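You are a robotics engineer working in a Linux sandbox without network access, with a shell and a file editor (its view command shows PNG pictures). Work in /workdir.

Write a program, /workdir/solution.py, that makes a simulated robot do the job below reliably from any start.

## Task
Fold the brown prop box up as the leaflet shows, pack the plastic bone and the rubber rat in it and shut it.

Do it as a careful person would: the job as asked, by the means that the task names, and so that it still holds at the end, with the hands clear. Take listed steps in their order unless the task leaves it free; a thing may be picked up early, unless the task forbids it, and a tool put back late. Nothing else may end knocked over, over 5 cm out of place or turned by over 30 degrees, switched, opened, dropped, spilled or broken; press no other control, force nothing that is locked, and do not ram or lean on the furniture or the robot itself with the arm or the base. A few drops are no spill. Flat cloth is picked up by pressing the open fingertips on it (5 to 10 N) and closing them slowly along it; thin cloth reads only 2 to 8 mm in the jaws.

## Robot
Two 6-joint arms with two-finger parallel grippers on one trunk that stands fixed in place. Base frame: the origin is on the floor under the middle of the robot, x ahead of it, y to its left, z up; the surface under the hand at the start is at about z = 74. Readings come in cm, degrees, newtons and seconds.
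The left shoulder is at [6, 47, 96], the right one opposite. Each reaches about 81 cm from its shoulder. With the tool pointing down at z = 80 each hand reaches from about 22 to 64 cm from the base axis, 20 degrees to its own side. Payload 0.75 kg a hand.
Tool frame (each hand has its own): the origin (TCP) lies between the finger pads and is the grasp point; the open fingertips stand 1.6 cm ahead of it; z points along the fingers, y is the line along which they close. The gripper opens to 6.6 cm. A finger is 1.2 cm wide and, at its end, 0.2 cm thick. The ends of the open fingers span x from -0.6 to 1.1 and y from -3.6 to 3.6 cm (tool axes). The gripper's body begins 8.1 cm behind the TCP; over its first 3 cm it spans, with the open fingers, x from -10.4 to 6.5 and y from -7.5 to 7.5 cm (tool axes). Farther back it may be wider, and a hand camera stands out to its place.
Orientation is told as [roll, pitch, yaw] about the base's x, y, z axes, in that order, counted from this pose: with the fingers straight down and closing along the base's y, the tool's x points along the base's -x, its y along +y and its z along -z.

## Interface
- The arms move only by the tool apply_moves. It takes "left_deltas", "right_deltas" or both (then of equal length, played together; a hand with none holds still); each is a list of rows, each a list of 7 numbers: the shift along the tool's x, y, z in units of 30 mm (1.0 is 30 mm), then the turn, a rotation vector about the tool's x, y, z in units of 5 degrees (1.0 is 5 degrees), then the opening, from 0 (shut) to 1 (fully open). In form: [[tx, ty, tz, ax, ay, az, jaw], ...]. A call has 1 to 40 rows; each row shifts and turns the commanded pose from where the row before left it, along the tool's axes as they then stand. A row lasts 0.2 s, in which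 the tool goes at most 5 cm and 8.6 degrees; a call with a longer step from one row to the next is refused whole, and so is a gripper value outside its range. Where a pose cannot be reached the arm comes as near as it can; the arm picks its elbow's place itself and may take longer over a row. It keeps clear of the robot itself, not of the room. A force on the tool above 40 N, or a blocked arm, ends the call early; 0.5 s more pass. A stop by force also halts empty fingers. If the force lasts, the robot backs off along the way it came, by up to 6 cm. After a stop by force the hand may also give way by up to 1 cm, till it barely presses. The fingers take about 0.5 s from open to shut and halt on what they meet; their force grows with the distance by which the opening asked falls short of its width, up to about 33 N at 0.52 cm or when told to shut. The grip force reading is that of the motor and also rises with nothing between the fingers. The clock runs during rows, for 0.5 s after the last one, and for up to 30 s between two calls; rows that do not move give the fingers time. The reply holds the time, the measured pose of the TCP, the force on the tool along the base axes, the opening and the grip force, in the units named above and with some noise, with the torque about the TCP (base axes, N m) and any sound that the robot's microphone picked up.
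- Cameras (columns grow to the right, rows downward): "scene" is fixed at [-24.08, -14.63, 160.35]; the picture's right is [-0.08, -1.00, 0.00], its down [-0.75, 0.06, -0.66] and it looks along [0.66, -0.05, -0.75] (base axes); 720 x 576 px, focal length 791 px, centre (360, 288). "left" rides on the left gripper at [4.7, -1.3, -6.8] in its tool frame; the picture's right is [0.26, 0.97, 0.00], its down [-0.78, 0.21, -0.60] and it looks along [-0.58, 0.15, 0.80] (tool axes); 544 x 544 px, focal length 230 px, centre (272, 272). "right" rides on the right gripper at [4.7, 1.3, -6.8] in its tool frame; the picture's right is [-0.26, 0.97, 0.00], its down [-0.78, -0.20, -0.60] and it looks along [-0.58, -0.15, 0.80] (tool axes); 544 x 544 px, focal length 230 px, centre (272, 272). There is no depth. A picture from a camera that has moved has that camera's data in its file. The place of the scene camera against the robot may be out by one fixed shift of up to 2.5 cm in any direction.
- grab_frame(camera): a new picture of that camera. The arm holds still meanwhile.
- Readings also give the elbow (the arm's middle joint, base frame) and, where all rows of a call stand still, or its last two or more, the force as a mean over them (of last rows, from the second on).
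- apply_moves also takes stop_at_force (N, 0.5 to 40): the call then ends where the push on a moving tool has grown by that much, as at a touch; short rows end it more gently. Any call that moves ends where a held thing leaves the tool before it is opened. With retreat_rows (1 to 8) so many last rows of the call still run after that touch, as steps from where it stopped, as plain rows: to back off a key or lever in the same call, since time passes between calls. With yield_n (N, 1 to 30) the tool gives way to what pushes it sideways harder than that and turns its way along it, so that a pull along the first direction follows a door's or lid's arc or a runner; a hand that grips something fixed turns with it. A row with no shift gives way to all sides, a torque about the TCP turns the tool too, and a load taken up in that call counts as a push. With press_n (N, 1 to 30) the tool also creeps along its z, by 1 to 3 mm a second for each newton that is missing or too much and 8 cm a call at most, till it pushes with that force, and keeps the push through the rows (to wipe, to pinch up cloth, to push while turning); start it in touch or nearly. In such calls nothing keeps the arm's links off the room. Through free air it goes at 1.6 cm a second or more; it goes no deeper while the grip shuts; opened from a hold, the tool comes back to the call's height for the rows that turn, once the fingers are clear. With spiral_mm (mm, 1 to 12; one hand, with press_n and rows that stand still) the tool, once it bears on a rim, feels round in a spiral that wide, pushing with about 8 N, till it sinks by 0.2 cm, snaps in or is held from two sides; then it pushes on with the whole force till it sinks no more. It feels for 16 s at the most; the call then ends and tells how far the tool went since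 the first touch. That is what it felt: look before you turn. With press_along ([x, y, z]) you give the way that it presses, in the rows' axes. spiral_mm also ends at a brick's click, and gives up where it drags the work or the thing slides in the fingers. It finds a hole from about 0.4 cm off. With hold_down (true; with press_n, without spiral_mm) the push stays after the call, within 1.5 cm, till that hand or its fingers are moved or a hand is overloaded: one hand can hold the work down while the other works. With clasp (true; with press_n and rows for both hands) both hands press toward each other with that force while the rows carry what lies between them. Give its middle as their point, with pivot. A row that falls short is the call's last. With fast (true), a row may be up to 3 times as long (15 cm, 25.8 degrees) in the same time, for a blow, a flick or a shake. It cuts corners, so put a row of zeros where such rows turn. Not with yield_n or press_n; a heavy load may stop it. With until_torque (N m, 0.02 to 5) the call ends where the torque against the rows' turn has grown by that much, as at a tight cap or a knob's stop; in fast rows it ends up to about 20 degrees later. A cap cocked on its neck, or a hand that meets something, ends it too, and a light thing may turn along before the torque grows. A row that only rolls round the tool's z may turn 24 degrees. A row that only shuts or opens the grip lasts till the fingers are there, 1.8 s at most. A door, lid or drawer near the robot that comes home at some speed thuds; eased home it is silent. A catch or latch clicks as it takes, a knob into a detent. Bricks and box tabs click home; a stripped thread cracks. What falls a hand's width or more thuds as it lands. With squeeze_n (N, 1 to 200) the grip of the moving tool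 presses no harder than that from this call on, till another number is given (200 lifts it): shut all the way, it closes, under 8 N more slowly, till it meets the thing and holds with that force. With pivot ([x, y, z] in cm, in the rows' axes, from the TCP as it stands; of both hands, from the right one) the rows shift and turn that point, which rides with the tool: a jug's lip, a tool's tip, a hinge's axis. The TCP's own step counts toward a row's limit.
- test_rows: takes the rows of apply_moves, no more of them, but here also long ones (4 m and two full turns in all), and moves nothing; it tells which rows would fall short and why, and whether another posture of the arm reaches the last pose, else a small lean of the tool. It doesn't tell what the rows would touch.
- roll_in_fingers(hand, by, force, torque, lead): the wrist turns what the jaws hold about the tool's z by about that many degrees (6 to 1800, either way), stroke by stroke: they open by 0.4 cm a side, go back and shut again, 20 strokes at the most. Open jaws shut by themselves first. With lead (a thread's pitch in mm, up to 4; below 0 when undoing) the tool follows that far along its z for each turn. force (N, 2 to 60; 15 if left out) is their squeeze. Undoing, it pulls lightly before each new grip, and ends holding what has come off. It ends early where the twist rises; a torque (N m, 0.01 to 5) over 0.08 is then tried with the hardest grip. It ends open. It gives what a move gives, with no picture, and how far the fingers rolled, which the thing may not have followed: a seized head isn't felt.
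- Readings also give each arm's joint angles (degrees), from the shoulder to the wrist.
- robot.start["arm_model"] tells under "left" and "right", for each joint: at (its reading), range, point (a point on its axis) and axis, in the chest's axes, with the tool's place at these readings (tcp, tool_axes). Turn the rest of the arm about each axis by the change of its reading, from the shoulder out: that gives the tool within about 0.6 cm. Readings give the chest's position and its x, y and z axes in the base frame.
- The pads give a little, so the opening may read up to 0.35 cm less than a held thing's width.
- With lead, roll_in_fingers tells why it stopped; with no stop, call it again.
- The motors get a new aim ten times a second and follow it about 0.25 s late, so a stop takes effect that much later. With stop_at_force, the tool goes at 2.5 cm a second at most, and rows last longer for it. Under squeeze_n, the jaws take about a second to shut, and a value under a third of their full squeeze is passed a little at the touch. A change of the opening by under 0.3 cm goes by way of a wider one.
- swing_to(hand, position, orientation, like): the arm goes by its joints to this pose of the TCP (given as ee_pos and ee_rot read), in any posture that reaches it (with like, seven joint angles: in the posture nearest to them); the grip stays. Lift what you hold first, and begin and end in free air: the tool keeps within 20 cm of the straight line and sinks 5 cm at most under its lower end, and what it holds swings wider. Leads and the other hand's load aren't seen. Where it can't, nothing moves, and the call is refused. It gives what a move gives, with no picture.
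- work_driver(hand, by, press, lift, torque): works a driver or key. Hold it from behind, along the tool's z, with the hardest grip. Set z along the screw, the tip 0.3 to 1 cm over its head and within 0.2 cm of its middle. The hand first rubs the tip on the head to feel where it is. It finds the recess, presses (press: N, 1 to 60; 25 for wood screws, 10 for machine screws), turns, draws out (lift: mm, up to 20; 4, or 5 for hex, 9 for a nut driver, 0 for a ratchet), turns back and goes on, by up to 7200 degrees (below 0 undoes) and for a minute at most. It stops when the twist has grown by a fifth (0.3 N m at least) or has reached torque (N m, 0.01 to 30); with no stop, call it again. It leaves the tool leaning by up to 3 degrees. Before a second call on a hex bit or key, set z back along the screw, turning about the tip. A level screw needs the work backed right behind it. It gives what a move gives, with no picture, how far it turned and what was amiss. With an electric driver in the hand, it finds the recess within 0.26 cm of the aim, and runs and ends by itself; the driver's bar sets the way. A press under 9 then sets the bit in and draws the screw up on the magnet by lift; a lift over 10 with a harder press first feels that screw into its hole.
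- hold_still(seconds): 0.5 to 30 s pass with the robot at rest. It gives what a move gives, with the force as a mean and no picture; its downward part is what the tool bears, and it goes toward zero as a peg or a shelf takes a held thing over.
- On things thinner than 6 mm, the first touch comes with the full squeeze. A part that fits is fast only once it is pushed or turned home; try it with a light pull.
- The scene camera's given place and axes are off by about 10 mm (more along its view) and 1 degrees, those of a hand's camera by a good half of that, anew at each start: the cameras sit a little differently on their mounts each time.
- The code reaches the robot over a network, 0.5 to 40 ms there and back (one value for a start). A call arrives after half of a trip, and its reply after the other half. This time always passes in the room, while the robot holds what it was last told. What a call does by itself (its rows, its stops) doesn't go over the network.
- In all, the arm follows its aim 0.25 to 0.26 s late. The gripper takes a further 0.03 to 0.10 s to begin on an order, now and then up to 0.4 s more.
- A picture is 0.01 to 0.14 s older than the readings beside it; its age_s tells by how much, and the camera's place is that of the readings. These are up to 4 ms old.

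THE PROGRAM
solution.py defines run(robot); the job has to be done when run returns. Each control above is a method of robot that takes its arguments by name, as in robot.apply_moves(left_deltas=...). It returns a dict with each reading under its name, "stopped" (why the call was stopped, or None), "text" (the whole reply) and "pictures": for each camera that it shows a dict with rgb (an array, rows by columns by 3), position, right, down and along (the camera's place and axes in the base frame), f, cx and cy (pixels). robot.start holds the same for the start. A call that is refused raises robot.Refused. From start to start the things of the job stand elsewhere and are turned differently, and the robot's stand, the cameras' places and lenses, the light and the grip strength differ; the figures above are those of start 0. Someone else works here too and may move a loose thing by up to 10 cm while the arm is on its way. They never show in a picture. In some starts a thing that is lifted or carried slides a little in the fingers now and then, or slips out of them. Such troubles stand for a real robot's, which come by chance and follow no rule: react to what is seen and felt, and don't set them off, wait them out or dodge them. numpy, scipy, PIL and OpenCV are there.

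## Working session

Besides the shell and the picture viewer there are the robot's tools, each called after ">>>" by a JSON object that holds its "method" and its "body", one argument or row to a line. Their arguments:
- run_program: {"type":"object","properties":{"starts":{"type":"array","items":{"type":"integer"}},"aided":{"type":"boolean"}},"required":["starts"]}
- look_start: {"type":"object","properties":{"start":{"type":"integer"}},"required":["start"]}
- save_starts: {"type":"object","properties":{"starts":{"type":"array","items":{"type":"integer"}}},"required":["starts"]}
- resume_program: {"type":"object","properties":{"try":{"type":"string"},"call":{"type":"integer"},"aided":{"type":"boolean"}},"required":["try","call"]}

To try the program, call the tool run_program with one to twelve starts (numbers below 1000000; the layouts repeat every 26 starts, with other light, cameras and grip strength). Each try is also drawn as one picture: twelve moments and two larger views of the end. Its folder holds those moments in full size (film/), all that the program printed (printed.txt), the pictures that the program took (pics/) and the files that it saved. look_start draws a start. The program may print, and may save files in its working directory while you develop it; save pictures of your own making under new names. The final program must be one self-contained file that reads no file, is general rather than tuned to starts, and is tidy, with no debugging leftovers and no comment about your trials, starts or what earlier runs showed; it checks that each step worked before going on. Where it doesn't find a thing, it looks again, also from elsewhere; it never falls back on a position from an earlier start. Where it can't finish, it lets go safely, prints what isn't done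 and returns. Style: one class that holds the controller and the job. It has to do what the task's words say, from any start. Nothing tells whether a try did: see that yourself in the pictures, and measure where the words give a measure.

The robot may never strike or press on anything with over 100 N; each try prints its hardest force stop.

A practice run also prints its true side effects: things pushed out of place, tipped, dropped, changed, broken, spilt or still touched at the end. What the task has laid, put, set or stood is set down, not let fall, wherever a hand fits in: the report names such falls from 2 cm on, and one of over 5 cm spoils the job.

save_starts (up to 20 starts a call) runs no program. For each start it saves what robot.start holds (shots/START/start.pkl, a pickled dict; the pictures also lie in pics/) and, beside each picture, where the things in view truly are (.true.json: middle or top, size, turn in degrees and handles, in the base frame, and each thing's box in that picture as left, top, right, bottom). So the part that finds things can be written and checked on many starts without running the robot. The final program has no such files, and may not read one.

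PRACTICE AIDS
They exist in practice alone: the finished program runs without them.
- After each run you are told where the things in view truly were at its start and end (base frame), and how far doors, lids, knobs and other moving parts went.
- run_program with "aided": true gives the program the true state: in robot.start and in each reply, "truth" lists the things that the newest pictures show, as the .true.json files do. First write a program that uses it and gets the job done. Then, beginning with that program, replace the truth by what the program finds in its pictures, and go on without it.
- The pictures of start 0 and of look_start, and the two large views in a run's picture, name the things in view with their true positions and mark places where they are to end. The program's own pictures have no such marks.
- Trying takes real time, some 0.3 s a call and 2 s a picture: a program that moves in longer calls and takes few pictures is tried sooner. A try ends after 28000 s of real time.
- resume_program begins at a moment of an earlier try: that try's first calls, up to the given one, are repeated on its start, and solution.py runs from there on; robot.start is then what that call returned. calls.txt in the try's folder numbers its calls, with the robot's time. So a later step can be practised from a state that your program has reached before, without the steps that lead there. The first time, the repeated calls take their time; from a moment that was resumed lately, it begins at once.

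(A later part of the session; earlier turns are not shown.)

```bash
cd /workdir; cat fin/e_steps.py fin/d_ways.py
```

```text
# ---------------------------------------------------------------- how each fold is made

@dataclass
class Flap:
    """Folding with one hand: a fingertip holds the card down inside the crease while the other works the panel."""
    hinge: np.ndarray
    out: np.ndarray
    length: float
    along: np.ndarray
    slant: float
    corner: int

    def way(self, inside, z, roll, width, jaw=None, press=0, rows=1):
        """The inner fingertip at (inside, z) from the crease, the outer one `width` from it and `roll` higher."""
        closing = self.out * cos(roll) + UP * sin(roll)
        fingers = (self.out * sin(roll) - UP * cos(roll)) * cos(self.slant) + self.along * sin(self.slant)
        tool = aim(fingers, -self.corner * np.sign(cross(closing, fingers) @ self.along) * closing)
        return Way(self.hinge + self.out * inside + UP * z + closing * width / 2, tool,
                   np.clip(width if jaw is None else jaw, 0, OPEN), -press * UP, rows, (1.1 if self.corner > 0 else -.6, 0, 1.7))

    def span(self, inside, roll, angle):
        """The opening at which the outer finger meets the panel's free edge."""
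        return (self.length * polar(angle) - [inside, HALF_CARD]) @ polar(roll)

    def gap(self, inside, roll, angle):
        """The opening at which the outer finger meets the panel anywhere."""
        face = np.linspace(0, self.length)[:, None] * polar(angle) + HALF_CARD * polar(angle - 90) - [inside, .1]
        height = face @ polar(roll + 90)
        return np.clip((face @ polar(roll) - .06 * height)[height > min(0, height.max() - .01)].max(), .3, OPEN)

    def outlooks(self):
        return [self.way(inside, 9, 0, OPEN) for inside in (-1.5, 2)]


# The two sweeps of an ear: the inner fingertip's distance and bearing from the corner, by how much the
# jaws lead the ear at some of its angles, the slants that serve, and the ear's first and last angle
EAR_SWEEPS = ((4.8, 170, ((0, 70), (25, 8)), (0, 10, -10, 20), (-14, 74)),
              (4.6, 242, ((33, 60, 100, 145), (22, 32, 25, 5)), (20, 10, 27), (33, 150)))
EAR_CARD = {name: np.vstack([surface_samples(name, .2) + z * UP for z in (-HALF_CARD, HALF_CARD)]) for name in NAMES if 'ear' in name}


@dataclass
class Ear:
    """Turning an ear in: one fingertip holds the base down and the other sweeps round it."""
    name: str
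    sweep: tuple
    slant: float
    flip: int
    wall: float = 85

    def way(self, angle, z=.2, press=0, rows=1, wider=0):
        distance, bearing, lead = self.sweep[:3]
        mirror = vec(1 if 'left' in self.name else -1, 1 if 'front' in self.name else -1, 1)
        anchor = mirror * vec(*(distance * polar(bearing) + [8.15, 8.33]), 0)
        card, width = panel_point(self.name, EAR_CARD[self.name], {self.name: angle, PANELS[self.name][0]: self.wall}), 5
        for _ in range(2):
            roll = max(4.5, np.degrees(.25 / max(width, 2)))
            closing, side, up = (about(2, angle + np.interp(angle, *lead)) @ about(1, -roll) @ about(0, -self.slant)).T * mirror
            foot = anchor + .6 * abs(side[2]) * UP
            sideways, outward, height = np.array([side, closing, up]) @ (card - foot - .3 * UP).T
            width = (outward - .07 * height - 4 * np.max([0 * height, -height, abs(sideways) - .6 - .39 * height], 0)).max()
        width = np.clip(width + wider, 0, OPEN)
        return Way(foot + z * UP + closing * width / 2, aim(-up, self.flip * closing), width, -press * UP, rows)

    def astride(self, angle, z):
        """Above the start of a sweep, moved out so that the outer finger is well clear of the ear."""
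        way = self.way(angle, z, wider=OPEN)
        return way.shifted(self.flip * way.R[:, 1] * np.clip(self.way(angle).jaw + 1.3 - OPEN, 0, None))

    def outlooks(self):
        return [self.way(angle, 9.5, wider=OPEN) for angle in (self.sweep[-1][0], 70)]


@dataclass
class Across:
    """Poses for work across the box, given by y and z; the hand rolls about the box's x axis."""
    x: float = 0
    flip: int = -1
    slant: float = 0

    def between(self, point, roll, width=0, jaw=None, push=(0, 0), rows=1):
        """By the point between the fingertips."""
        up = vec(-sin(self.slant), *(cos(self.slant) * polar(90 - roll)))
        return Way(vec(self.x, *point), aim(-up, self.flip * vec(0, *polar(180 - roll))),
                   np.clip(width if jaw is None else jaw, 0, OPEN), vec(0, *push), rows)

    def front(self, point, roll, width=0, *more, **named):
        """By the fingertip on the front wall's side."""
        return self.between(point + width / 2 * polar(180 - roll), roll, width, *more, **named)

    # The front wall, in three pieces: the wall itself, its narrow top, and the inner wall

    def front_outlooks(self, *_):
        return [self.between((y, z), roll, OPEN) for y, z, roll in ((20.5, 11, 35), (18, 12, 35), (17, 12.5, 45))]

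    def under_inner_wall(self, angle):
        roll, hinge = np.interp(angle, [30, 90], [46, 56]), vec(13.56, HALF_CARD) + HALF_CARD * polar(angle - 90)
        point = hinge + (5.2 * polar(angle) - 1.3 * polar(90 - roll) if angle < 90 - roll else 3.9 * polar(angle))
        point += max(0, .2 - point[1]) / cos(roll) * polar(90 - roll)
        return self.front(point, roll, 2.5, push=3 * min(1, angle / 15) * polar(angle + 90) - [0, 2 * (angle < 12)], rows=2)

    def round_inner_wall(self, wall, top, width, out=0, lift=0, rows=2):
        roll = max(-5, 85 - top - wall)
        point = vec(8.67, HALF_CARD) + 5.1 * polar(wall) + (2.8 + out) * polar(90 - roll)
        return self.between(point, roll, width, push=lift * polar(wall + 90), rows=rows)

    def under_front_wall(self, wall, off=0):
        point = vec(8.67, HALF_CARD) + (.3 + off) * polar(wall - 90) + 4 * polar(wall)
        return self.front(np.maximum(point, .4), 50, push=3 * (off == 0) * polar(wall + 90), rows=2)

    def rolling_in(self, stage, off=0):
        """One finger behind the front wall, the other turning the inner wall down into the tray."""
        wall, top, inner, depth, roll, *push = (np.interp(stage, range(len(ROLLING)), column) for column in ROLLING.T)
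        total, width = wall + top + inner, 4.3
        point = panel_point('inner wall', (0, 14.24 + depth, -HALF_CARD), {'front wall': wall, 'wall top': top, 'inner wall': inner})[1:]
        point += (off + np.interp(total, [100, 150, 200], [.2, .15, 0])) * polar(total - 90)
        if stage >= 3:
            foot = vec(8.67, HALF_CARD) + HALF_CARD * polar(wall - 90) - point
            to_face = np.linalg.solve(np.array([polar(-roll), polar(wall)]).T, foot)[0]
            width = max(to_face, (foot + 4.9 * polar(wall)) @ (polar(-roll) - .07 * polar(90 - roll)), .9)
        return self.between(point + width / 2 * polar(-roll), roll, width, push=push)

    def on_wall_top(self, z, out=0, press=0, rows=1):
        return self.between(vec(8.82 + out, z) - .55 * polar(48), 48, 1.1, push=(0, -press), rows=rows)

    # The back wall, the lid and its flap

    def round_lid_flap(self, rise, flap, width, out=0, lift=0, rows=2):
        flap -= .15 * rise
        point = lid_point(.9 * rise, .1 * rise, 16.29) + (2 + out) * polar(180 - rise - flap)
        return self.between(point, rise + flap - 90, width, push=lift * polar(90 - rise), rows=rows)

    def flap_outlooks(self, rise, flap):
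        return [self.round_lid_flap(rise, flap, OPEN, out) for out in (10, 8)]

    def lid_outlooks(self):
        return [self.between((y, z), roll, OPEN) for y, z, roll in ((-14, 22, -30), (-20, 24, -35), (-28, 25, -40))]

    def behind_lid(self, wall, lid, along, roll, width=0, push=1.5, off=.2, rows=2):
        point = lid_point(wall, lid, along) + off * polar(270 - wall - lid) + (width / 2 + .1) * polar(-roll)
        return self.between(point, roll, width, push=push * polar(90 - wall - lid), rows=rows)

    def tucking(self, slope, y, push, below=2.3):
        """The front finger at y, `below` the flap's crease; the rear one on the lid, which stands at this slope."""
        point = vec(y, 5.05 + 16.29 * sin(slope) - below)
        roll = min(np.arange(-50, 30, .25), key=lambda r: abs((point + 6.69 * polar(180 - r) + [8.9, -5.05]) @ polar(90 + slope) - .2))
        return self.front(point, roll, OPEN, push=push, rows=3)

    def closing(self, wall, lid, flap):
        """The poses that swing the lid over, hook its flap in and lead it down, in groups."""
        along = 11 + 2.2 * cos(flap) / sin(flap)
        return [[self.behind_lid(wall, lid, 14, -65, push=0), self.behind_lid(wall + 15, lid + 5, 14, -65),
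                 self.behind_lid(max(70, wall + 20), lid + 16, 13.5, -65)],
                [self.behind_lid(85, max(22, lid + 18), 13, -60), self.behind_lid(88, max(35, lid + 20), 12.5, -55)],
                [self.behind_lid(88, 47, along, -50), self.behind_lid(88, 47, along, -50, OPEN, rows=5),
                 self.behind_lid(87, 55, along, -18, OPEN)],
                [self.tucking(32, 5.4, (-1, -1)), self.tucking(25, 6.3, (-1.5, -1))],
                [self.tucking(19, 6.9, (-2, -1)), self.tucking(15, 7.1, (-2, -1))],
                [self.tucking(12, 7.3, (-2, -2)), self.tucking(9, 7.6, (-1, -2), 2)]]

    def on_lid(self, z, press=0, rows=4):
        return self.between((5.6, z), -14, OPEN, push=(0, -press), rows=rows)


# the panel's angle, the hand's roll and its press
WALL_BENDING = ((85, 5, 14), (100, 25, 14), (120, 36, 16), (140, 36, 18), (153, 32, 20))
WING_BENDING = ((85, 8, 12), (100, 26, 13), (125, 36, 14), (150, 35, 15), (168, 22, 16))
DIPS = (0, -1.2, 1.2, -2.4, 0, -1.2)     # changes of the hand's roll, tried in turn where a panel's edge is not caught
# front wall, wall top, inner wall; the finger's place on the inner wall; the hand's roll; its push along y and z
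ROLLING = np.array([(42, 52, 1, 2.6, 48, 0, 0), (52, 62, 3, 2.6, 50, -1, -1), (62, 70, 5, 2.6, 52, -2, -1.5),
                    (74, 72, 5, 2.6, 54, -4, -1), (81, 77, 5, 2.7, 48, -4, -2.5), (83, 88, 7, 2.8, 38, -3, -4),
                    (85, 93, 14, 3.1, 28, -3, -5), (89, 96, 30, 3.3, 19, -3, -6), (90, 97, 46, 4, 12, -3, -5)])


def lid_point(wall, lid, along):
    return vec(-8.65, HALF_CARD) + 4.9 * polar(180 - wall) + along * polar(180 - wall - lid)


# ---------------------------------------------------------------- the steps, and what room each needs

class Role:
    """The ways in which one hand can do its part of a step; each option is (means, key poses, merit)."""

    def __init__(self, hand, options, reach=57):
        self.hand, self.reach = hand, reach
        self.means, groups, self.merits = zip(*options)
        self.ways = [way for group in groups for way in group]
        self.starts = np.cumsum([0] + [len(group) for group in groups[:-1]])
        self.tcps, self.tools = np.array([w.tcp for w in self.ways]), np.array([w.R for w in self.ways])


class Step:
    """The hands' roles, the folds made before, and the points of the blank that need the table under them."""

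    def __init__(self, roles, folds, support=()):
        self.roles, self.support = roles, np.array([(x, y) for x in (-6.5, 6.5) for y in (-7, 7)] + list(support))
        card = box_points(fold_vector(folds))[:, :2]
        self.outline = np.array([panel_point(name, (*corner, 0), folds) for name in NAMES for corner in PANELS[name][3]])
        low = [centre[:2] + radius * polar(a) for role in roles for way in role.ways
               for centre, radius in zip(*hand_balls(way.tcp, way.R, way.jaw)) if centre[2] - radius < 3.2 for a in range(0, 360, 60)]
        self.footprint, self.zone = cKDTree(card), cKDTree(np.vstack([card] + low))


def clearance(way, obstacles):
    """How far a hand, but for its fingertips, stays from the points in a tree."""
    centres, radii = hand_balls(way.tcp, way.R, way.jaw)
    return (obstacles.query(centres)[0] - radii).min()


def raised_card(folds):
    points = box_points(folds)
    return np.vstack([points[points[:, 2] > 1], 99 * UP])


def flap_role(hinge, out, length, slants, rolls=(-4, 12, 28, 42)):
    flaps = [Flap(vec(*hinge, 0), vec(*out, 0), length, side * vec(out[1], out[0], 0), slant, corner)
             for side in (1, -1) for slant in slants for corner in (1, -1)]
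    return Role('right', [(f, [f.way(-1, .3, roll, 6) for roll in rolls] + [f.way(-4, .3, 0, 6), f.way(-2, 9, 0, 6)],
                           .15 * f.corner - .02 * f.slant) for f in flaps], 54)


def ear_role(name, sweep):
    ears = [Ear(name, sweep, slant, flip) for slant in sweep[3] for flip in (1, -1)]
    return Role('right', [(e, e.outlooks()[:1] + [e.way(a) for a in np.linspace(*sweep[-1], 4)], -.2 * sweep[3].index(e.slant))
                          for e in ears])


def holder_role(hand, point, tilts, azimuths, others, folds):
    """Shut fingertips that hold the blank down at a point, clear of the card and of the other hand's poses."""
    card, options = cKDTree(raised_card(fold_vector(folds))), []
    for tilt, azimuth, yaw in product(tilts, azimuths, range(0, 360, 30)):
        tool = aim(lean(azimuth, tilt), vec(*polar(yaw), 0))
        way = Way(vec(*point), tool, 0, tip=(.25 - .6 * np.clip(8 * tool[2, 0], -1, 1), 0, 1.68))
        room = min(gap_between([way], others) - 1.5, clearance(way, card) - .5)
        if room > 0:
            options.append((way, [way, way.raised(10)], .3 * min(room, 2) - .01 * tilt))
    return Role(hand, sorted(options, key=lambda option: -option[2])[:30])


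def grasp_role(hand):
    """Grasps of a thing that lies along the x axis."""
    options = []
    for roll, slant in product(range(-24, 25, 12), range(-50, 51, 10)):
        way = Way(vec(0, 0, .55 + 1.6 * abs(sin(roll)) + .6 * abs(sin(slant))), about(0, roll) @ about(1, slant) @ DOWN, 5.6)
        options.append((way, [way, way.raised(9)], -.04 * abs(roll) - .02 * abs(slant)))
    return Role(hand, options, 59.5)


def wall_pinches(folds):
    """Poses with the fingers on either side of a raised side wall."""
    ways = []
    for (name, x), y, slant, flip in product((('left side', 1), ('right side', -1)), (-2, 2), range(-30, 31, 15), (1, -1)):
        angle = folds[INDEX[name]]
        up = vec(x * cos(angle), 0, sin(angle))
        if angle > 60:
            ways.append(Way(vec(8.15 * x, y, HALF_CARD) + 2.8 * up, aim(vec(0, sin(slant), 0) - cos(slant) * up, vec(flip, 0, 0)), 4))
    return ways


def blank_presses():
    """Poses with both open fingertips on the flat blank."""
    return [Way(vec(0, y, .2), about(2, yaw) @ about(1, slant) @ DOWN, tip=(.25 + .85 * np.sign(slant), 0, 1.68))
            for y, yaw, slant in product((0, -4.5, 5, -21), range(0, 360, 30), range(-28, 29, 14))]


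def tray_margin(pose):
    """How far a thing in the tray is from where the lid's wings and flap come down."""
    x, y = item_points(pose).T
    return min((4.7 - abs(x)).min(), (y + 6).min(), (3.6 - y).min())


def plan_steps():
    """All steps in their order."""
    steps, folds, left = {}, {}, Across()

    def add(name, roles, result, support=()):
        steps[name] = Step(roles, dict(folds), support)
        folds.update(result)

    for name, x in (('left side', 1), ('right side', -1)):
        add(name, [flap_role((8.15 * x, 0), (x, 0), 4.9, (10, 16))], {name: 85}, [(13 * x, 0)])
    for name in ('left front ear', 'right front ear', 'left back ear', 'right back ear'):
        add(name, [ear_role(name, sweep) for sweep in EAR_SWEEPS], {name: 78})
    add('inner wall', [flap_role((0, 13.56), (0, 1), 5.22, (12, 17), (-4, 12, 28))], {}, [(0, 19.5)])

    lifter = Across(-3)
    lifting = [lifter.front((21, 3), 46, 2.5), lifter.front((22, 9), 46, 2.5), *map(lifter.under_inner_wall, (5, 60, 104))]
    add('wall top', [Role('left', [(lifter, lifting, 0)]),
                     holder_role('right', (0, 10.8, .2), (30, 36), (75, 90, 105), lifting, folds)], {'wall top': 52}, [(-3, 20.5)])
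    rolling = [left.round_inner_wall(0, 52, 3.2, 8), left.round_inner_wall(0, 52, 3.2), left.round_inner_wall(35, 52, 0),
               left.under_front_wall(15), left.under_front_wall(88), left.front((8.8, .2), 2, 3.3)]
    rolling += [left.rolling_in(stage) for stage in (0, 3, 6, 8)]
    add('front wall', [Role('left', [(left, rolling, 0)], 59),
                       holder_role('right', (0, -5, .2), (15, 22, 28), range(0, 181, 30), rolling, folds)],
        {'front wall': 90, 'wall top': 90, 'inner wall': 90}, [(0, 13)])
    pressing = [Way(vec(0, 7.95, 5.3), aim(lean(60, tilt), vec(flip, 0, 0)), 0) for tilt in (18, 10) for flip in (1, -1)]
    add('wall rim', [Role('right', [(way, [way, way.raised(7)], -.1 * (i // 2)) for i, way in enumerate(pressing)])], {})

    for name, x in (('left lid wing', 1), ('right lid wing', -1)):
        add(name, [flap_role((7.7 * x, -23.3), (x, 0), 3.98, (12, 18))], {name: 95}, [(12 * x, -23.3), (0, -28)])
    add('lid flap', [flap_role((0, -29.84), (0, -1), 4.05, (12, 18))], {'lid flap': 70}, [(0, -34.5)])

    hands = [Across(0, flip, slant) for flip in (1, -1) for slant in (0, 10)]
    raising = Role('right', [(a, [a.round_lid_flap(rise, 70, 0) for rise in (0, 30, 60, 80)]
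                              + [a.round_lid_flap(rise, 70, 3.5, 7) for rise in (0, 40)], -.02 * a.slant) for a in hands], 59)
    add('back wall', [raising, holder_role('left', (-1, 2.2, .2), (25, 31, 37), (-85, -70, -55, -40), raising.ways[:2], folds)],
        {'back wall': 28})
    holding = [Across(-5).on_wall_top(5.2), Across(-5).on_wall_top(11, 4)]
    hands = [Across(2.5, -1, slant) for slant in (10, 5)]
    shutting = [(a, [a.between((-35, 20), -45), a.behind_lid(28, 0, 14, -65, off=4), a.on_lid(5.6)]
                 + [group[-1] for group in a.closing(28, 0, 70)], .03 * a.slant) for a in hands]
    add('lid', [Role('right', shutting, 59), Role('left', [(Across(-5), holding, 0)])], {})
    return steps


# ---------------------------------------------------------------- poses of the hand

@dataclass
class Way:
    """A place `p` for the tool's point `tip` and tool axes `R`, with the jaw opening (cm) and the push wanted there."""
    p: np.ndarray
    R: np.ndarray
    jaw: float = OPEN
    push: tuple = (0, 0, 0)
    rows: int = 1
    tip: tuple = tuple(TIP)

    @property
    def tcp(self):
        return self.p - self.R @ self.tip

    def shifted(self, offset, **changes):
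        return replace(self, p=self.p + offset, **changes)

    def raised(self, height, **changes):
        return self.shifted(height * UP, **{'push': (0, 0, 0), 'rows': 1, **changes})

    def carried(self, origin, frame):
        return replace(self, p=origin + frame @ self.p, R=frame @ self.R, push=frame @ self.push)


# Balls (x, y, z, radius in tool axes) round the gripper's rail, motor, cameras and wrist, and round one finger
GRIPPER = np.array([(0, y, -9.8, 2.2) for y in (-5.8, -3, 0, 3, 5.8)]
                   + [(-9, 0, -13, 3.3), (-4.5, 0, -13, 2.5), (4.9, 0, -8.4, 2.1), (0, 0, -14, 3.8), (0, 0, -20, 4.5)])
FINGER = np.array([(.25, .2, 1.1, .6), (.25, .5, -1.3, 1.3), (.25, .9, -4.8, 2.2)])
GRIPPER_CORNERS = np.array([(x, s * y, z) for x, y, z in ((-10.4, 2.5, -10.2), (6.5, 2, -7), (2, 7.5, -8.1), (-2, 7.5, -8.1))
                            for s in (1, -1)])


def hand_balls(tcp, tool, jaw):
    """Centres and radii of the balls round a hand, for any array of poses."""
    finger = FINGER + [0, jaw / 2, 0, 0]
    balls = np.vstack([GRIPPER, finger, finger * [1, -1, 1, 1]])
    return tcp[..., None, :] + balls[:, :3] @ np.swapaxes(tool, -1, -2), balls[:, 3]


def gap_between(ways, others):
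    """The least distance between two hands, each in any of its poses."""
    (a, a_radii), (b, b_radii) = ((np.vstack(x), np.hstack(r)) for x, r in
                                  (zip(*(hand_balls(w.tcp, w.R, w.jaw) for w in group)) for group in (ways, others)))
    return (np.linalg.norm(a[:, None] - b, axis=-1) - a_radii[:, None] - b_radii).min()


def box_frame(pose):
    """Origin and axes of the box for any array of (x, y, yaw)."""
    return pose * [1, 1, 0] + TABLE_Z * UP, about(2, pose[..., 2])
```

```bash
cd /workdir; cat fin/g_plan.py fin/i_pack.py fin/j_run.py fin/z_dev.py
```

```text
    # ------------------------------------------------------------ looking about

    def role_margins(self, role, poses, obstacles=None):
        """The margin of each of a role's options (columns) with its work at each of some poses (rows)."""
        origin, frame = box_frame(poses)
        tcp, tool = origin[:, None] + role.tcps @ np.swapaxes(frame, 1, 2), frame[:, None] @ role.tools
        margin, q = self.arm_margin(role.hand, tcp, tool, role.ways[0].jaw, role.reach)
        if obstacles:
            centres, radii = hand_balls(tcp, tool, role.ways[0].jaw)
            margin = np.minimum(margin, 1 + 2 * (obstacles.query(centres, distance_upper_bound=7)[0] - radii).min(-1))
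        wrapped = np.maximum.reduceat(q[..., 5], role.starts, 1) - np.minimum.reduceat(q[..., 5], role.starts, 1) > 215
        return np.minimum.reduceat(margin, role.starts, 1) - 9 * wrapped

    def in_the_clear(self, hand, ways):
        """Those of some poses in the box frame that the hand can take in free air, with their margins."""
        goals = [way.carried(*self.frame()) for way in ways]
        return self.air_margin(hand, [(goal.tcp, goal.R) for goal in goals], OPEN) - 1.5

    def overviews(self, hand, target, heights):
        """Poses from which a hand's camera sees a point of the box frame well, with the joint angles for them."""
        ways = []
        for (azimuth, tilt), yaw, height in product([(0, 0), *product(range(0, 360, 60), (20, 38))], range(0, 360, 30), heights):
            tool = aim(lean(azimuth, tilt), vec(*polar(yaw), 0))
            sight = tool @ vec(-.4, 0, .9)
            if sight[2] < -.6:
                ways.append(Way(vec(*target, 0) + sight * (height + 8) / sight[2] - tool @ vec(4.5, 0, -8.4), tool))
        margins = self.in_the_clear(hand, ways)
        found = [(way, self.solve(hand, way)) for way, margin in zip(ways, margins) if margin > min(1.5, margins.max() - 1)]
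        return [(way, q) for way, q in found if q is not None]

    def study(self, hand, count):
        """Look at the box from very different postures, which shows where the hand truly is against its readings."""
        self.studied.add(hand)
        self.park(HANDS[hand == 'left'])
        targets = ((0, 0), (0, -16)) if hand == 'right' else ((0, 4), (0, 12))
        postures = np.array([q for target in targets for _, q in self.overviews(hand, target, (9, 14))])
        if not len(postures):
            return
        chosen, weight = [self.arms[hand].q], vec(1, 1, 1, 1.5, 1.5, .5)
        for _ in range(count):
            chosen.append(postures[np.linalg.norm((postures[:, None] - chosen) * weight, axis=-1).min(1).argmax()])
        for q in sorted(chosen[1:], key=lambda q: q[5] * (1 if chosen[0][5] < 0 else -1)):
            self.swing(hand, q, OPEN)
            self.look(hand)

    def best_outlook(self, hand, outlooks):
        """Of some poses, and those higher up or nearer the box's middle, the one in the clear that shows the work best."""
        lens, spot, ways = self.lenses[hand], outlooks[0].p * [1, 1, 0], []
        for way, inward, height in product(outlooks, (0, 4, 8), (0, 3, 6, 10)):
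            ways.append(way.shifted(height * UP - inward * unit(spot + [0, 2, 0]), jaw=OPEN))
        margins = self.in_the_clear(hand, ways)

        def cost(way):
            view = replace(lens, axes=lens.axes @ way.R.T, eye=way.tcp + way.R @ lens.eye)
            return shortcoming(view, self.state[STATE['folds']], self.spread('folds'), spot) + .07 * np.linalg.norm(way.p - ways[0].p)

        return min((way for way, margin in zip(ways, margins) if margin > min(0, margins.max() - .1)), key=cost)

    def locate(self, hand, outlooks):
        """Look at the box with the hand turned as it will work; if that fails, from elsewhere."""
        here, near = self.here(hand), outlooks[0]
        if self.fresh == hand and np.linalg.norm(here.p - near.p) < 14 and np.linalg.norm(rotvec(here.R.T @ near.R)) < 25:
            return
        self.travel(hand, self.best_outlook(hand, outlooks))
        if not self.look(hand):
            self.find_box(hand)
            self.travel(hand, self.best_outlook(hand, outlooks))
            self.look(hand)

    def find_box(self, hand, slack=10):
        for height in (15, 21, 26):
            postures = [q for _, q in self.overviews(hand, (0, -2), (height,))]
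            for sign in (1, -1) if postures else ():
                self.swing(hand, min(postures, key=lambda q: abs(q[5] + 60 * sign) + abs(q[3]) + abs(q[4] - 80)), OPEN)
                if self.look(hand, slack=slack):
                    return
                slack = 22
        if not self.look('scene', slack=slack):
            raise Stuck('the box cannot be made out')

    def survey(self):
        """Find the box, the two things and the free part of the table."""
        for hand in ('right', 'left'):
            self.draw_back(hand)
        shots = [self.shoot('scene')]
        found = self.update(shots[0])
        for x, y, tilt, flip in ((37, -42, -25, 1), (39, -25, 0, 1), (40, -12, 20, 1), (40, -4, 42, 1), (37, -8, 32, -1)):
            self.swing('right', joints_for('right', vec(x, y, 104), aim(lean(90, tilt), vec(-flip, 0, 0))), OPEN)
            shots.append(self.shoot('right'))
            found |= self.update(shots[-1])
        if not found:
            self.find_box('right')
        views = [self.view(shot) for shot in shots if shot[0] in self.colours]
        sightings = {name: max((find_item(v, name, vec(48, 2), 30) for v in views), key=lambda x: x[0]) for name in (RAT, BONE)}
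        self.items = {name: pose for name, (score, pose) in sightings.items() if score > ITEM_SEEN}
        self.table, self.room = map_room(views, np.vstack([self.card_points()[:, :2], *map(item_points, self.items.values())]))
        for name in sightings.keys() - self.items.keys():
            self.find_thing(name)

    # ------------------------------------------------------------ where the box should lie

    def place_margin(self, step, poses):
        """How well the box lies on the table at some poses, as far as a step needs."""
        origin, frame = box_frame(poses)
        support, card = (origin[:, None, :2] + points[:, :2] @ np.swapaxes(frame[:, :2, :2], 1, 2) for points in (step.support, step.outline))
        return np.min([2 * floor_plan(self.table, support).min(1), floor_plan(self.table, card).min(1) + 9,
                       floor_plan(self.room, card).min(1) - 1.5, card[..., 1].min(1) + 62,
                       (card[..., 0] - np.where(step.outline[:, 2] > 1, 21, 17)).min(1)], 0)

    def step_margin(self, step, poses):
        margin = self.place_margin(step, poses)
        for role in step.roles:
            hopeful = np.flatnonzero(margin > -4)
            for part in np.array_split(hopeful, len(hopeful) // 400 + 1) if len(hopeful) else ():
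                margin[part] = np.minimum(margin[part], self.role_margins(role, poses[part]).max(1))
        return margin

    @staticmethod
    def item_gap(zone, poses, points):
        """The gap between a zone in the box frame, at some poses, and a thing along `points`."""
        local = (points - poses[..., None, :2]) @ about(2, poses[..., 2])[..., :2, :2]
        return zone.query(local, distance_upper_bound=12)[0].min(-1) - 2.3

    def route(self, name):
        """Where the box should lie for this step and each later one: well within reach, with few moves."""
        names = list(self.steps)[list(self.steps).index(name):]
        poses, values, value = np.vstack([self.state[STATE['box']], STATIONS]), [], np.zeros(1)
        for step in map(self.steps.get, names[::-1]):
            if step not in self.margins:
                grid = self.step_margin(step, STATIONS).reshape([len(axis) for axis in STATION_GRID])
                self.margins[step] = (grid - .3 * np.minimum(4, grid - minimum_filter(grid, 3))).ravel()
            margin = np.r_[self.step_margin(step, poses[:1]), self.margins[step]]
            cost = .12 * np.maximum(3 - margin, 0) ** 2 + 2 * np.maximum(.3 - margin, 0)
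            for item in self.items.values():
                cost += .3 * (self.item_gap(step.zone, poses, item_points(item)) < 1.5)
            value = cost + np.minimum(value, value.min() + 1.3)
            values.insert(0, value)
        chosen = [0]
        for value in values:
            effort = abs(poses - poses[chosen[-1]]) @ [.01, .01, .02]
            chosen.append(np.argmin(value + effort + (effort > 0)))
        return dict(zip(names, poses[chosen[1:]]))

    def choose(self, name):
        """The best means for each role of a step, with the box where it is."""
        pose = self.state[STATE['box']][None]
        return [role.means[np.argmax(np.minimum(self.role_margins(role, pose)[0], 2.5) + role.merits)] for role in self.steps[name].roles]

    def arrange(self, name, outlooks):
        """Bring the box to where a step can be done, clear the way and have a close look; gives the means for the step."""
        step = self.steps[name]
        hand = step.roles[0].hand
        for attempt in range(6):
            route = self.route(name)
            if self.clear_way(route):
                continue
            if attempt < 5 and (route[name] != self.state[STATE['box']]).any():
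                self.drag(route[name])
                continue
            if hand not in self.studied:
                self.study(hand, 7)
            self.park(HANDS[hand == 'left'])
            before = self.state[STATE['box']].copy()
            self.locate(hand, outlooks(*self.choose(name)))
            if abs(self.state[STATE['box']] - before) @ [1, 1, .3] < 1.5:
                break
        if self.step_margin(step, self.state[STATE['box']][None])[0] < -2:
            raise Stuck(f'there is no room to fold the {name}')
        return self.choose(name)

    def drag_path(self, goal, pinched):
        """Poses from here to a goal; a card that is only pressed on turns only while it slides, so it goes round in circles."""
        start = self.state[STATE['box']]
        change = goal - start
        laps = 0 if pinched else np.ceil(max(0, abs(change[2]) / 1.5 - np.linalg.norm(change[:2]) - 3) / 14)
        t = np.linspace(0, 1, 8 + 12 * int(laps))[:, None]
        return start + t * change + 2.2 * np.hstack([1 - cos(360 * laps * t), sin(360 * laps * t), 0 * t])

    def drag(self, goal):
        """Slide the box over the table: by a raised side wall, or else with both open fingertips pressed on it."""
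        self.park('left')
        folds = self.state[STATE['folds']]
        ways = wall_pinches(folds)
        pinched = bool(ways)
        obstacles = cKDTree(raised_card(folds))
        role = Role('right', [(way, [way, way.raised(7)], -2 * (1 + way.R[2, 2])) for way in ways or blank_presses()
                              if clearance(way, obstacles) > .6])
        path = self.drag_path(goal, pinched)
        origin, frame = box_frame(path)
        support = floor_plan(self.table, origin[:, None] + np.array([way.p for way in role.means]) @ np.swapaxes(frame, 1, 2))
        margins = np.minimum(self.role_margins(role, path), support - 4 + 99 * pinched)
        way = role.means[np.argmax(margins.min(0).clip(None, 3) + role.merits)]
        self.locate('right', [way.raised(7)])
        self.approach('right', way.raised(6))
        if pinched:
            self.approach('right', way)
            held = way.raised(.15, jaw=0)
            self.move('right', replace(held, rows=6), squeeze_n=12, learn=False)
        else:
            held = replace(way, push=-14 * UP)
            self.touch_down('right', held)
        self.move('right', *(self.in_box(held.carried(*box_frame(pose))) for pose in self.drag_path(goal, pinched)), step=1.2, smooth=True)
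        self.state[STATE['box']] = goal
        self.move('right', replace(way, rows=4), way.raised(1.3, rows=3), way.raised(7), learn=False)
        self.disturbed(*((.8, 2) if pinched else (1.5, 7)))
        self.locate('right', [way.raised(7)])

    def touch_down(self, hand, way):
        """Come down on the card and press as `way` says."""
        self.approach(hand, way.raised(1))
        self.move(hand, replace(way, push=-3 * UP, rows=3), replace(way, rows=4))

    def lift_off(self, hand, height=10):
        way = self.here(hand)
        self.move(hand, way.raised(0, rows=4), way.raised(1.3, rows=3), way.raised(height), learn=False)

    # ------------------------------------------------------------ the bone and the rat

    def sight(self, name, shot, middle, half):
        """Look for a loose thing in a shot and note where it is."""
        view = self.view(shot)
        score, pose = find_item(view, name, middle, half) if view else (0, None)
        if score > ITEM_SEEN:
            self.items[name] = pose
        return score > ITEM_SEEN

    def find_thing(self, name):
        """Search for a loose thing: where it last was, then all over the table, with either hand's camera."""
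        places = [pose[:2] for pose in [self.items.pop(name, None)] if pose is not None] + [vec(38, 12), vec(56, 14), vec(46, -12)]
        for height, place, hand in product((14, 22), places, HANDS):
            origin, frame = self.frame()
            postures = [q for _, q in self.overviews(hand, (place - origin[:2]) @ frame[:2, :2], (height,))]
            if postures:
                self.park(HANDS[hand == 'left'])
                self.swing(hand, min(postures, key=lambda q: abs(q[3:] - [0, 80, 90 * (height > 14)]).sum()), OPEN)
                if self.sight(name, self.shoot(hand), place, 22):
                    return
        raise Stuck(f'the {name} is nowhere to be seen')

    def in_the_way(self, name):
        """Points on the raised card and on the other things, in the base frame."""
        origin, frame = self.frame()
        others = [pose for other, pose in self.items.items() if other != name] + [self.from_box(pose) for pose in self.packed.values()]
        bodies = [np.c_[item_points(pose) + side * polar(pose[2] + 90), [TABLE_Z + 2] * 5] for pose in others for side in (-1.2, 1.2)]
        return cKDTree(np.vstack([origin + raised_card(self.state[STATE['folds']]) @ frame.T, *bodies]))

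    def from_box(self, pose):
        origin, frame = self.frame()
        return vec(*(origin[:2] + frame[:2, :2] @ pose[:2]), pose[2] + self.state[STATE['box']][2])

    def plan_carry(self, name, spots, merits, hands=HANDS):
        """The best way to take a thing to one of some spots: its margin, the hand, the spot and the hand's poses."""
        twists = np.repeat([0, -20, 20], 2)
        picks, obstacles, plans = self.items[name] + np.outer(twists + [0, 180] * 3, [0, 0, 1]), self.in_the_way(name), []
        for hand in hands:
            role = grasp_role(hand)
            margin = np.minimum(self.role_margins(role, picks, obstacles)[:, None], self.role_margins(role, spots, obstacles))
            spin = wrap(spots[:, 2] - picks[:, 2:])
            worth = np.minimum(margin, 2) + role.merits + (merits - .003 * abs(spin) - .02 * abs(twists)[:, None])[..., None]
< truncated 40 characters >el_index(np.argsort(-worth, None)[:60], worth.shape)):
                path = picks[i] + np.linspace(0, 1, 7)[:, None] * vec(*(spots[j] - picks[i])[:2], spin[i, j])
                ways = [role.means[k].raised(7.5).carried(*box_frame(pose)) for pose in path]
                margins, q = self.arm_margin(hand, np.array([w.tcp for w in ways]), np.array([w.R for w in ways]), 3, 59.5)
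                if margins.min() > min(0, margin[i, j, k]) - .5 and abs(np.diff(q, axis=0)).max() < 60:
                    plans.append((worth[i, j, k], margin[i, j, k], hand, path[-1], [self.in_box(w) for w in ways]))
                    break
        return max(plans, key=lambda plan: plan[0])[1:] if plans else (-9, None, None, None)

    def carry(self, name, destinations, floor=0.):
        """Take a thing to the best of the spots that `destinations` gives.  True if it was set down there."""
        for _ in range(4):
            margin, hand, spot, ways = self.plan_carry(name, *destinations())
            if margin < -1:
                return False
            if hand not in self.studied:
                self.study(hand, 7)
                continue
            self.park(HANDS[hand == 'left'])
            self.travel(hand, ways[0].raised(2, jaw=OPEN))
            before, shot = self.items[name], self.shoot(hand)
            self.update(shot)
            if not self.sight(name, shot, before[:2], 14):
                self.find_thing(name)
            elif np.linalg.norm((self.items[name] - before)[:2]) < 3:
                break
        margin, hand, spot, ways = self.plan_carry(name, *destinations(), hands=[hand])
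        if margin < -1:
            return False
        pick, place = ways[0].raised(-7.5), ways[-1].raised(floor - 7.4)
        self.travel(hand, ways[0])
        self.move(hand, pick.raised(3))
        self.move(hand, pick)
        self.move(hand, replace(pick, jaw=0, rows=7), squeeze_n=16, learn=False)
        gripped = self.width(hand)
        for leg in ([ways[0]], ways[1:], [place.raised(2), place]):
            if not .7 < self.width(hand) < 5:
                self.move(hand, replace(self.here(hand), jaw=5, rows=3), self.here(hand).raised(4, jaw=5))
                self.find_thing(name)
                return False
            self.move(hand, *(replace(way, jaw=0) for way in leg), step=3)
        held, self.items[name] = self.width(hand) > .7, spot
        self.move(hand, replace(place, jaw=0, rows=2), replace(place, jaw=min(gripped + 1.8, 5.4), rows=4),
                  place.raised(7, jaw=min(gripped + 1.8, 5.4)), place.raised(10, jaw=OPEN))
        self.disturbed(.3, 1)
        shot = self.shoot(hand)
        self.update(shot)
        if not self.sight(name, shot, spot[:2], 9) and not held:
            self.find_thing(name)
        return held

    def swept(self, route):
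        """The zones that steps need, each with the poses that the box takes for it and on the way there."""
        last = self.state[STATE['box']]
        for name, pose in route.items():
            yield self.steps[name].zone, pose[None]
            if (pose != last).any():
                yield self.steps[name].footprint, np.linspace(last, pose, 6)
            last = pose

    def resting_places(self, name, route):
        """Spots on the table where a thing is out of the way of all that is to come, and their merits."""
        spots = np.array(list(product(range(26, 68, 2), range(-30, 36, 2), range(0, 180, 30))), float)
        points = spots[:, None, :2] + np.arange(-4, 4.1, 2)[:, None] * polar(spots[:, 2]).T[:, None]
        gap = np.minimum(2 * floor_plan(self.table, points) - 5, 2 * floor_plan(self.room, points) - 9).min(1)
        for pose in (pose for other, pose in self.items.items() if other != name):
            gap = np.minimum(gap, 2 * cKDTree(item_points(pose)).query(points)[0].min(1) - 10)
        for zone, poses in self.swept(route):
            for pose in poses:
                hopeful = gap > -2
                gap[hopeful] = np.minimum(gap[hopeful], self.item_gap(zone, pose, points[hopeful]))
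        merits = .6 * np.minimum(gap, 5) - .08 * np.linalg.norm(spots[:, :2] - SHOULDER['left'][:2], axis=1)
        best = np.argsort(-merits)[:80]
        return np.vstack([spots[best], spots[best] + [0, 0, 180]]), np.tile(merits[best], 2)

    def clear_way(self, route):
        """Move aside a thing that lies in the way of a route's first step.  True if one was handled."""
        first = dict(list(route.items())[:1])
        for name, pose in self.items.items():
            if self.moves[name] < 4 and min(self.item_gap(zone, poses, item_points(pose)).min() for zone, poses in self.swept(first)) < .8:
                self.moves[name] += 1
                self.carry(name, partial(self.resting_places, name, route))
                return True
        return False

    def slots(self):
        """Spots in the tray, clear of the wings and the flap that are to come down into it and of what is packed."""
        spots = np.array([(x, -1.3, yaw + half) for x in (-3.2, -2.6, 2.6, 3.2) for yaw in (80, 90, 100) for half in (0, 180)])
        gaps = np.array([min([tray_margin(spot)] + [cKDTree(item_points(pose)).query(item_points(spot))[0].min() - 4.4
                                                    for pose in self.packed.values()]) for spot in spots])
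        return np.array([self.from_box(spot) for spot in spots]), np.minimum(gaps, 1) + 3 * np.minimum(gaps, 0)

    def pack(self, name):
        for attempt in range(6):
            if self.plan_carry(name, *self.slots())[0] < .3 and attempt in (0, 2):
                self.carry(name, partial(self.resting_places, name, self.route('lid')))
                continue
            held = self.carry(name, self.slots, floor=.3)
            origin, frame = self.frame()
            pose = vec(*((self.items[name][:2] - origin[:2]) @ frame[:2, :2]), self.items[name][2] - self.state[STATE['box']][2])
            if held and tray_margin(pose) > -.8:
                self.packed[name] = pose
                del self.items[name]
                return
        raise Stuck(f'the {name} cannot be put in the box')

    # ------------------------------------------------------------ the job

    def stages(self):
        """Each stage's title, whether its result is in place, and its work."""
        yield 'finding the things', self.table is not None, self.survey
        yield 'measuring the right hand', 'right' in self.studied, partial(self.study, 'right', 7)
        for name in ('left side', 'right side'):
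            yield f'raising the {name}', self.locked or self.angle(name) > 70, partial(self.crease, name, 81, 76, WALL_BENDING, 10)
        for name in ('left front ear', 'right front ear', 'left back ear', 'right back ear'):
            yield f'turning the {name} in', self.locked or self.angle(name) > 64, partial(self.turn_ear, name)
        yield 'creasing the top of the front wall', self.locked or self.inner_slope() > 38, self.bend_wall_top
        yield 'locking the front wall', self.locked, self.roll_front_wall
        for name in ('left lid wing', 'right lid wing'):
            yield f'raising the {name}', self.angle(name) > 80, partial(self.crease, name, 90, 84, WING_BENDING, 11)
        yield 'creasing the lid flap', self.angle('lid flap') > 48, partial(self.crease, 'lid flap', 56, 50, WING_BENDING[:3], 11)
        yield 'raising the back wall', self.angle('back wall') + self.angle('lid') > 16, self.raise_back_wall
        for name in (RAT, BONE):
            yield f'packing the {name}', name in self.packed, partial(self.pack, name)
        yield 'shutting the lid', self.lid_is_shut(), self.shut

    def perform(self, title, work):
        work()

    def run(self):
        """Go through the stages; after a setback, look at the box afresh and take up whatever is not in place."""
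        setbacks, title = Counter(), None
        while max(setbacks.values(), default=0) < 3:
            try:
                if setbacks and self.table is not None:
                    self.disturbed(1.5, 4)
                    self.find_box('right')
                for title, done, work in self.stages():
                    if not done:
                        self.perform(title, work)
                self.let_go()
                return
            except (Stuck, self.robot.Refused) as trouble:
                setbacks[title] += 1
                self.setback(title, trouble)
                self.let_go()
        print('Not done:', '; '.join(title for title, done, _ in self.stages() if not done))

    def setback(self, title, trouble):
        print(f'Setback in {title}: {trouble}')

    def let_go(self):
        """Stop pressing, set down whatever is held, and take both hands clear."""
        for hand in HANDS:
            way = self.here(hand, measured=True)
            with suppress(Stuck, self.robot.Refused):
                if way.p[2] < 12:
                    wide = min(OPEN, self.width(hand) + 1.5)
                    self.move(hand, way.raised(0, rows=3), way.raised(.3, jaw=wide, rows=3), way.raised(12 - way.p[2], jaw=wide), learn=False)
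        for hand in HANDS:
            with suppress(self.robot.Refused):
                self.park(hand)


# ================================================================ development only
import pickle, time, os, traceback
cv2.setNumThreads(1)
np.set_printoptions(precision=2, suppress=True, linewidth=200)
STD=('clock','ee_pos','ee_rot','force','torque','grip_width','grip_force','joint angles','elbow','chest position','chest axes','mean force')
def V(v,d=1): return '('+','.join(f'{x+0:.{d}f}' for x in np.round(v,d)+0.)+')'
def short(n): return ''.join(w[0] for w in n.split())
class Dev(BoxJob):
    def __init__(s,robot):
        super().__init__(robot); s.out=open('log.txt','w'); s.calls=0; s.T={}; s.shots=[]; s.verbose=0; s.told={}; s.note(robot.start); s.t0=time.time()
    def say(s,*a): print(f'#{s.calls}',*a,file=s.out,flush=True)
    def note(s,r):
        for t in r.get('truth',[]): s.T[t['name'].replace('brown prop box ','')]=t
    def call(s,control,**k):
        r=super().call(control,**k); s.calls+=1; s.note(r)
        extra=[l for l in r['text'].split('\n') if l.split(':')[0].replace('left_','').replace('right_','') not in STD and 'allow a turn' not in l and 'stops so far' not in l]
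        extra=' '.join(extra).replace('stopped: ','').replace('the force on the tool passed its limit','F').replace(' hand','').replace('out of reach, approached as far as the arm can','OUT').split('(the readings')[0].split('; the commanded')[0]
        if extra: s.say('  !',extra[:330],*[V(s.here(h,True).p) for h in HANDS if h+'_deltas' in k])
        return r
    def shoot(s,camera):
        r=s.robot.grab_frame(camera=camera); s.calls+=1; s.note(r); s.seen=[t['name'].replace('brown prop box ','') for t in r.get('truth',[])]
        shot=(camera,r['pictures'][camera],None if camera=='scene' else read_joints(camera,s.reply)); s.shot_no=s.calls
        pic={k:v for k,v in shot[1].items() if k!='rgb'}; pic['rgb']=cv2.imencode('.png',shot[1]['rgb'])[1]
        pickle.dump(dict(shot=(camera,pic,shot[2]),state=s.state.copy(),doubt=s.doubt.astype(np.float64),colours=dict(s.colours),T=dict(s.T),items=dict(s.items)),open(f'shot{s.calls:03d}.pkl','wb'))
        return shot
    def fit(s,view,folds,prior):
        r=fit_box(view,folds,prior); s.fits.append(r); s.scanned=np.flatnonzero(np.diag(prior)[6:]>16); return r
    def errors(s):
        b=s.T.get('brown prop box'); f=s.state[STATE['folds']]; sd=s.spread('folds'); x=s.state[STATE['box']]
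        e='' if not b else 'e'+V([*(x[:2]-b['centre'][:2]),wrap(x[2]-b['yaw']-180)])
        tr=lambda n:s.T[n]['now'] if n in s.T else np.nan
        return V(x,0)+e+' '+' '.join(f"{short(n)}={f[i]:.0f}~{sd[i]:.0f}"+(f'/{tr(n):.0f}' if n in s.T else '') for i,n in enumerate(NAMES) if i in s.scanned or abs(f[i]-tr(n))>5)
    def update(s,shot,**k):
        s.scanned=[]; s.fits=[]; ok=super().update(shot,**k)
        s.say('  look',shot[0][0],'ok' if ok else 'BAD',*[f'{r[2]}:{r[3]:.2f}' for r in s.fits],s.errors()); return ok
    def sight(s,name,shot,middle,half):
        ok=super().sight(name,shot,middle,half); t=s.T.get(name)
        s.say('  sight',name,ok,V(s.items[name]) if ok else '',V([*(s.items[name][:2]-t['centre'][:2]),wrap(s.items[name][2]-t['yaw'],180)]) if ok and t else ''); return ok
    def drag(s,goal): s.say(' drag',V(s.state[66:69],0),'->',V(goal,0)); super().drag(goal)
    def stroke(s,f,a,sq,**k): s.say(f' stroke {a:.0f} sq{sq:.0f}',V(f.along[:2],0),f.slant,f.corner); return super().stroke(f,a,sq,**k)
    def overbend(s,f,a,*k): s.say(f' overbend {a:.0f}'); return super().overbend(f,a,*k)
    def plan_carry(s,name,*a,**k):
        r=super().plan_carry(name,*a,**k); s.say(' carry',name,f'{r[0]:.1f}',r[1],*([V(r[2],0),V(r[3][0].R[:,2])] if r[1] else [])); return r
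    def move(s,hand,*ways,**k):
        r=super().move(hand,*ways,**k)
        if s.verbose:
            p=s.here(hand,True).p; s.say('   ',hand[0],V(p),'e'+V(p-ways[-1].p),f'w{s.width(hand):.1f}','F'+V(s.frame()[1].T@s.reply[hand+'_force'],0),s.spy())
        return r
    def spy(s):
        if not s.T or s.verbose<2: return ''
        s.note(s.robot.grab_frame(camera='scene')); s.calls+=1; now={short(n):round(s.T[n]['now']) for n in NAMES if n in s.T and 'now' in s.T[n]}; b=s.T['brown prop box']; x=s.state[66:69]
        o=' '.join(f'{k}={v}' for k,v in now.items() if abs(v-s.told.get(k,0))>2); s.told.update({k:v for k,v in now.items() if abs(v-s.told.get(k,0))>2})
        return o+' B'+V([*((b['centre'][:2]-x[:2])@s.frame()[1][:2,:2]),wrap(b['yaw']+180-x[2])])
    def store(s):
        d={k:v for k,v in s.__dict__.items() if k not in('robot','reply','out','steps','margins','fits','last_fit','verbose','last','verb','t0')}; d['arms']={h:vars(a) for h,a in s.arms.items()}
        d['lenses']={h:{k:(x if k in('f','centre','hidden','axes','eye') else None) for k,x in vars(a).items()} for h,a in s.lenses.items()}
        pickle.dump(d,open(f'state{s.calls}.pkl','wb'))
    def load(s,f):
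        s.__dict__.update(pickle.load(open(f,'rb'))); s.arms={h:Arm(**a) for h,a in s.arms.items()}; s.lenses={h:View(**a) for h,a in s.lenses.items()}
    def perform(s,title,work):
        i=[t for t,_,_ in s.stages()].index(title); s.verbose=s.verb.get(i,0); s.say(f'== {i} {title} t={s.reply["clock"]:.0f} real={time.time()-s.t0:.0f}'); s.store()
        if i>s.last: raise StopIteration
        work(); s.verbose=0
    def setback(s,title,trouble): s.say('== SETBACK',title,str(trouble)[:200]); s.verbose=0
    def go(s,last=99,verbose={}):
        s.last,s.verb=last,verbose
        try: s.run()
        except StopIteration: pass
        except Exception as e: s.say('== FAIL',traceback.format_exc()[-900:])
        s.say('== END',f't={s.reply["clock"]:.0f} real={time.time()-s.t0:.0f}',s.lid_is_shut(),list(s.packed))
```

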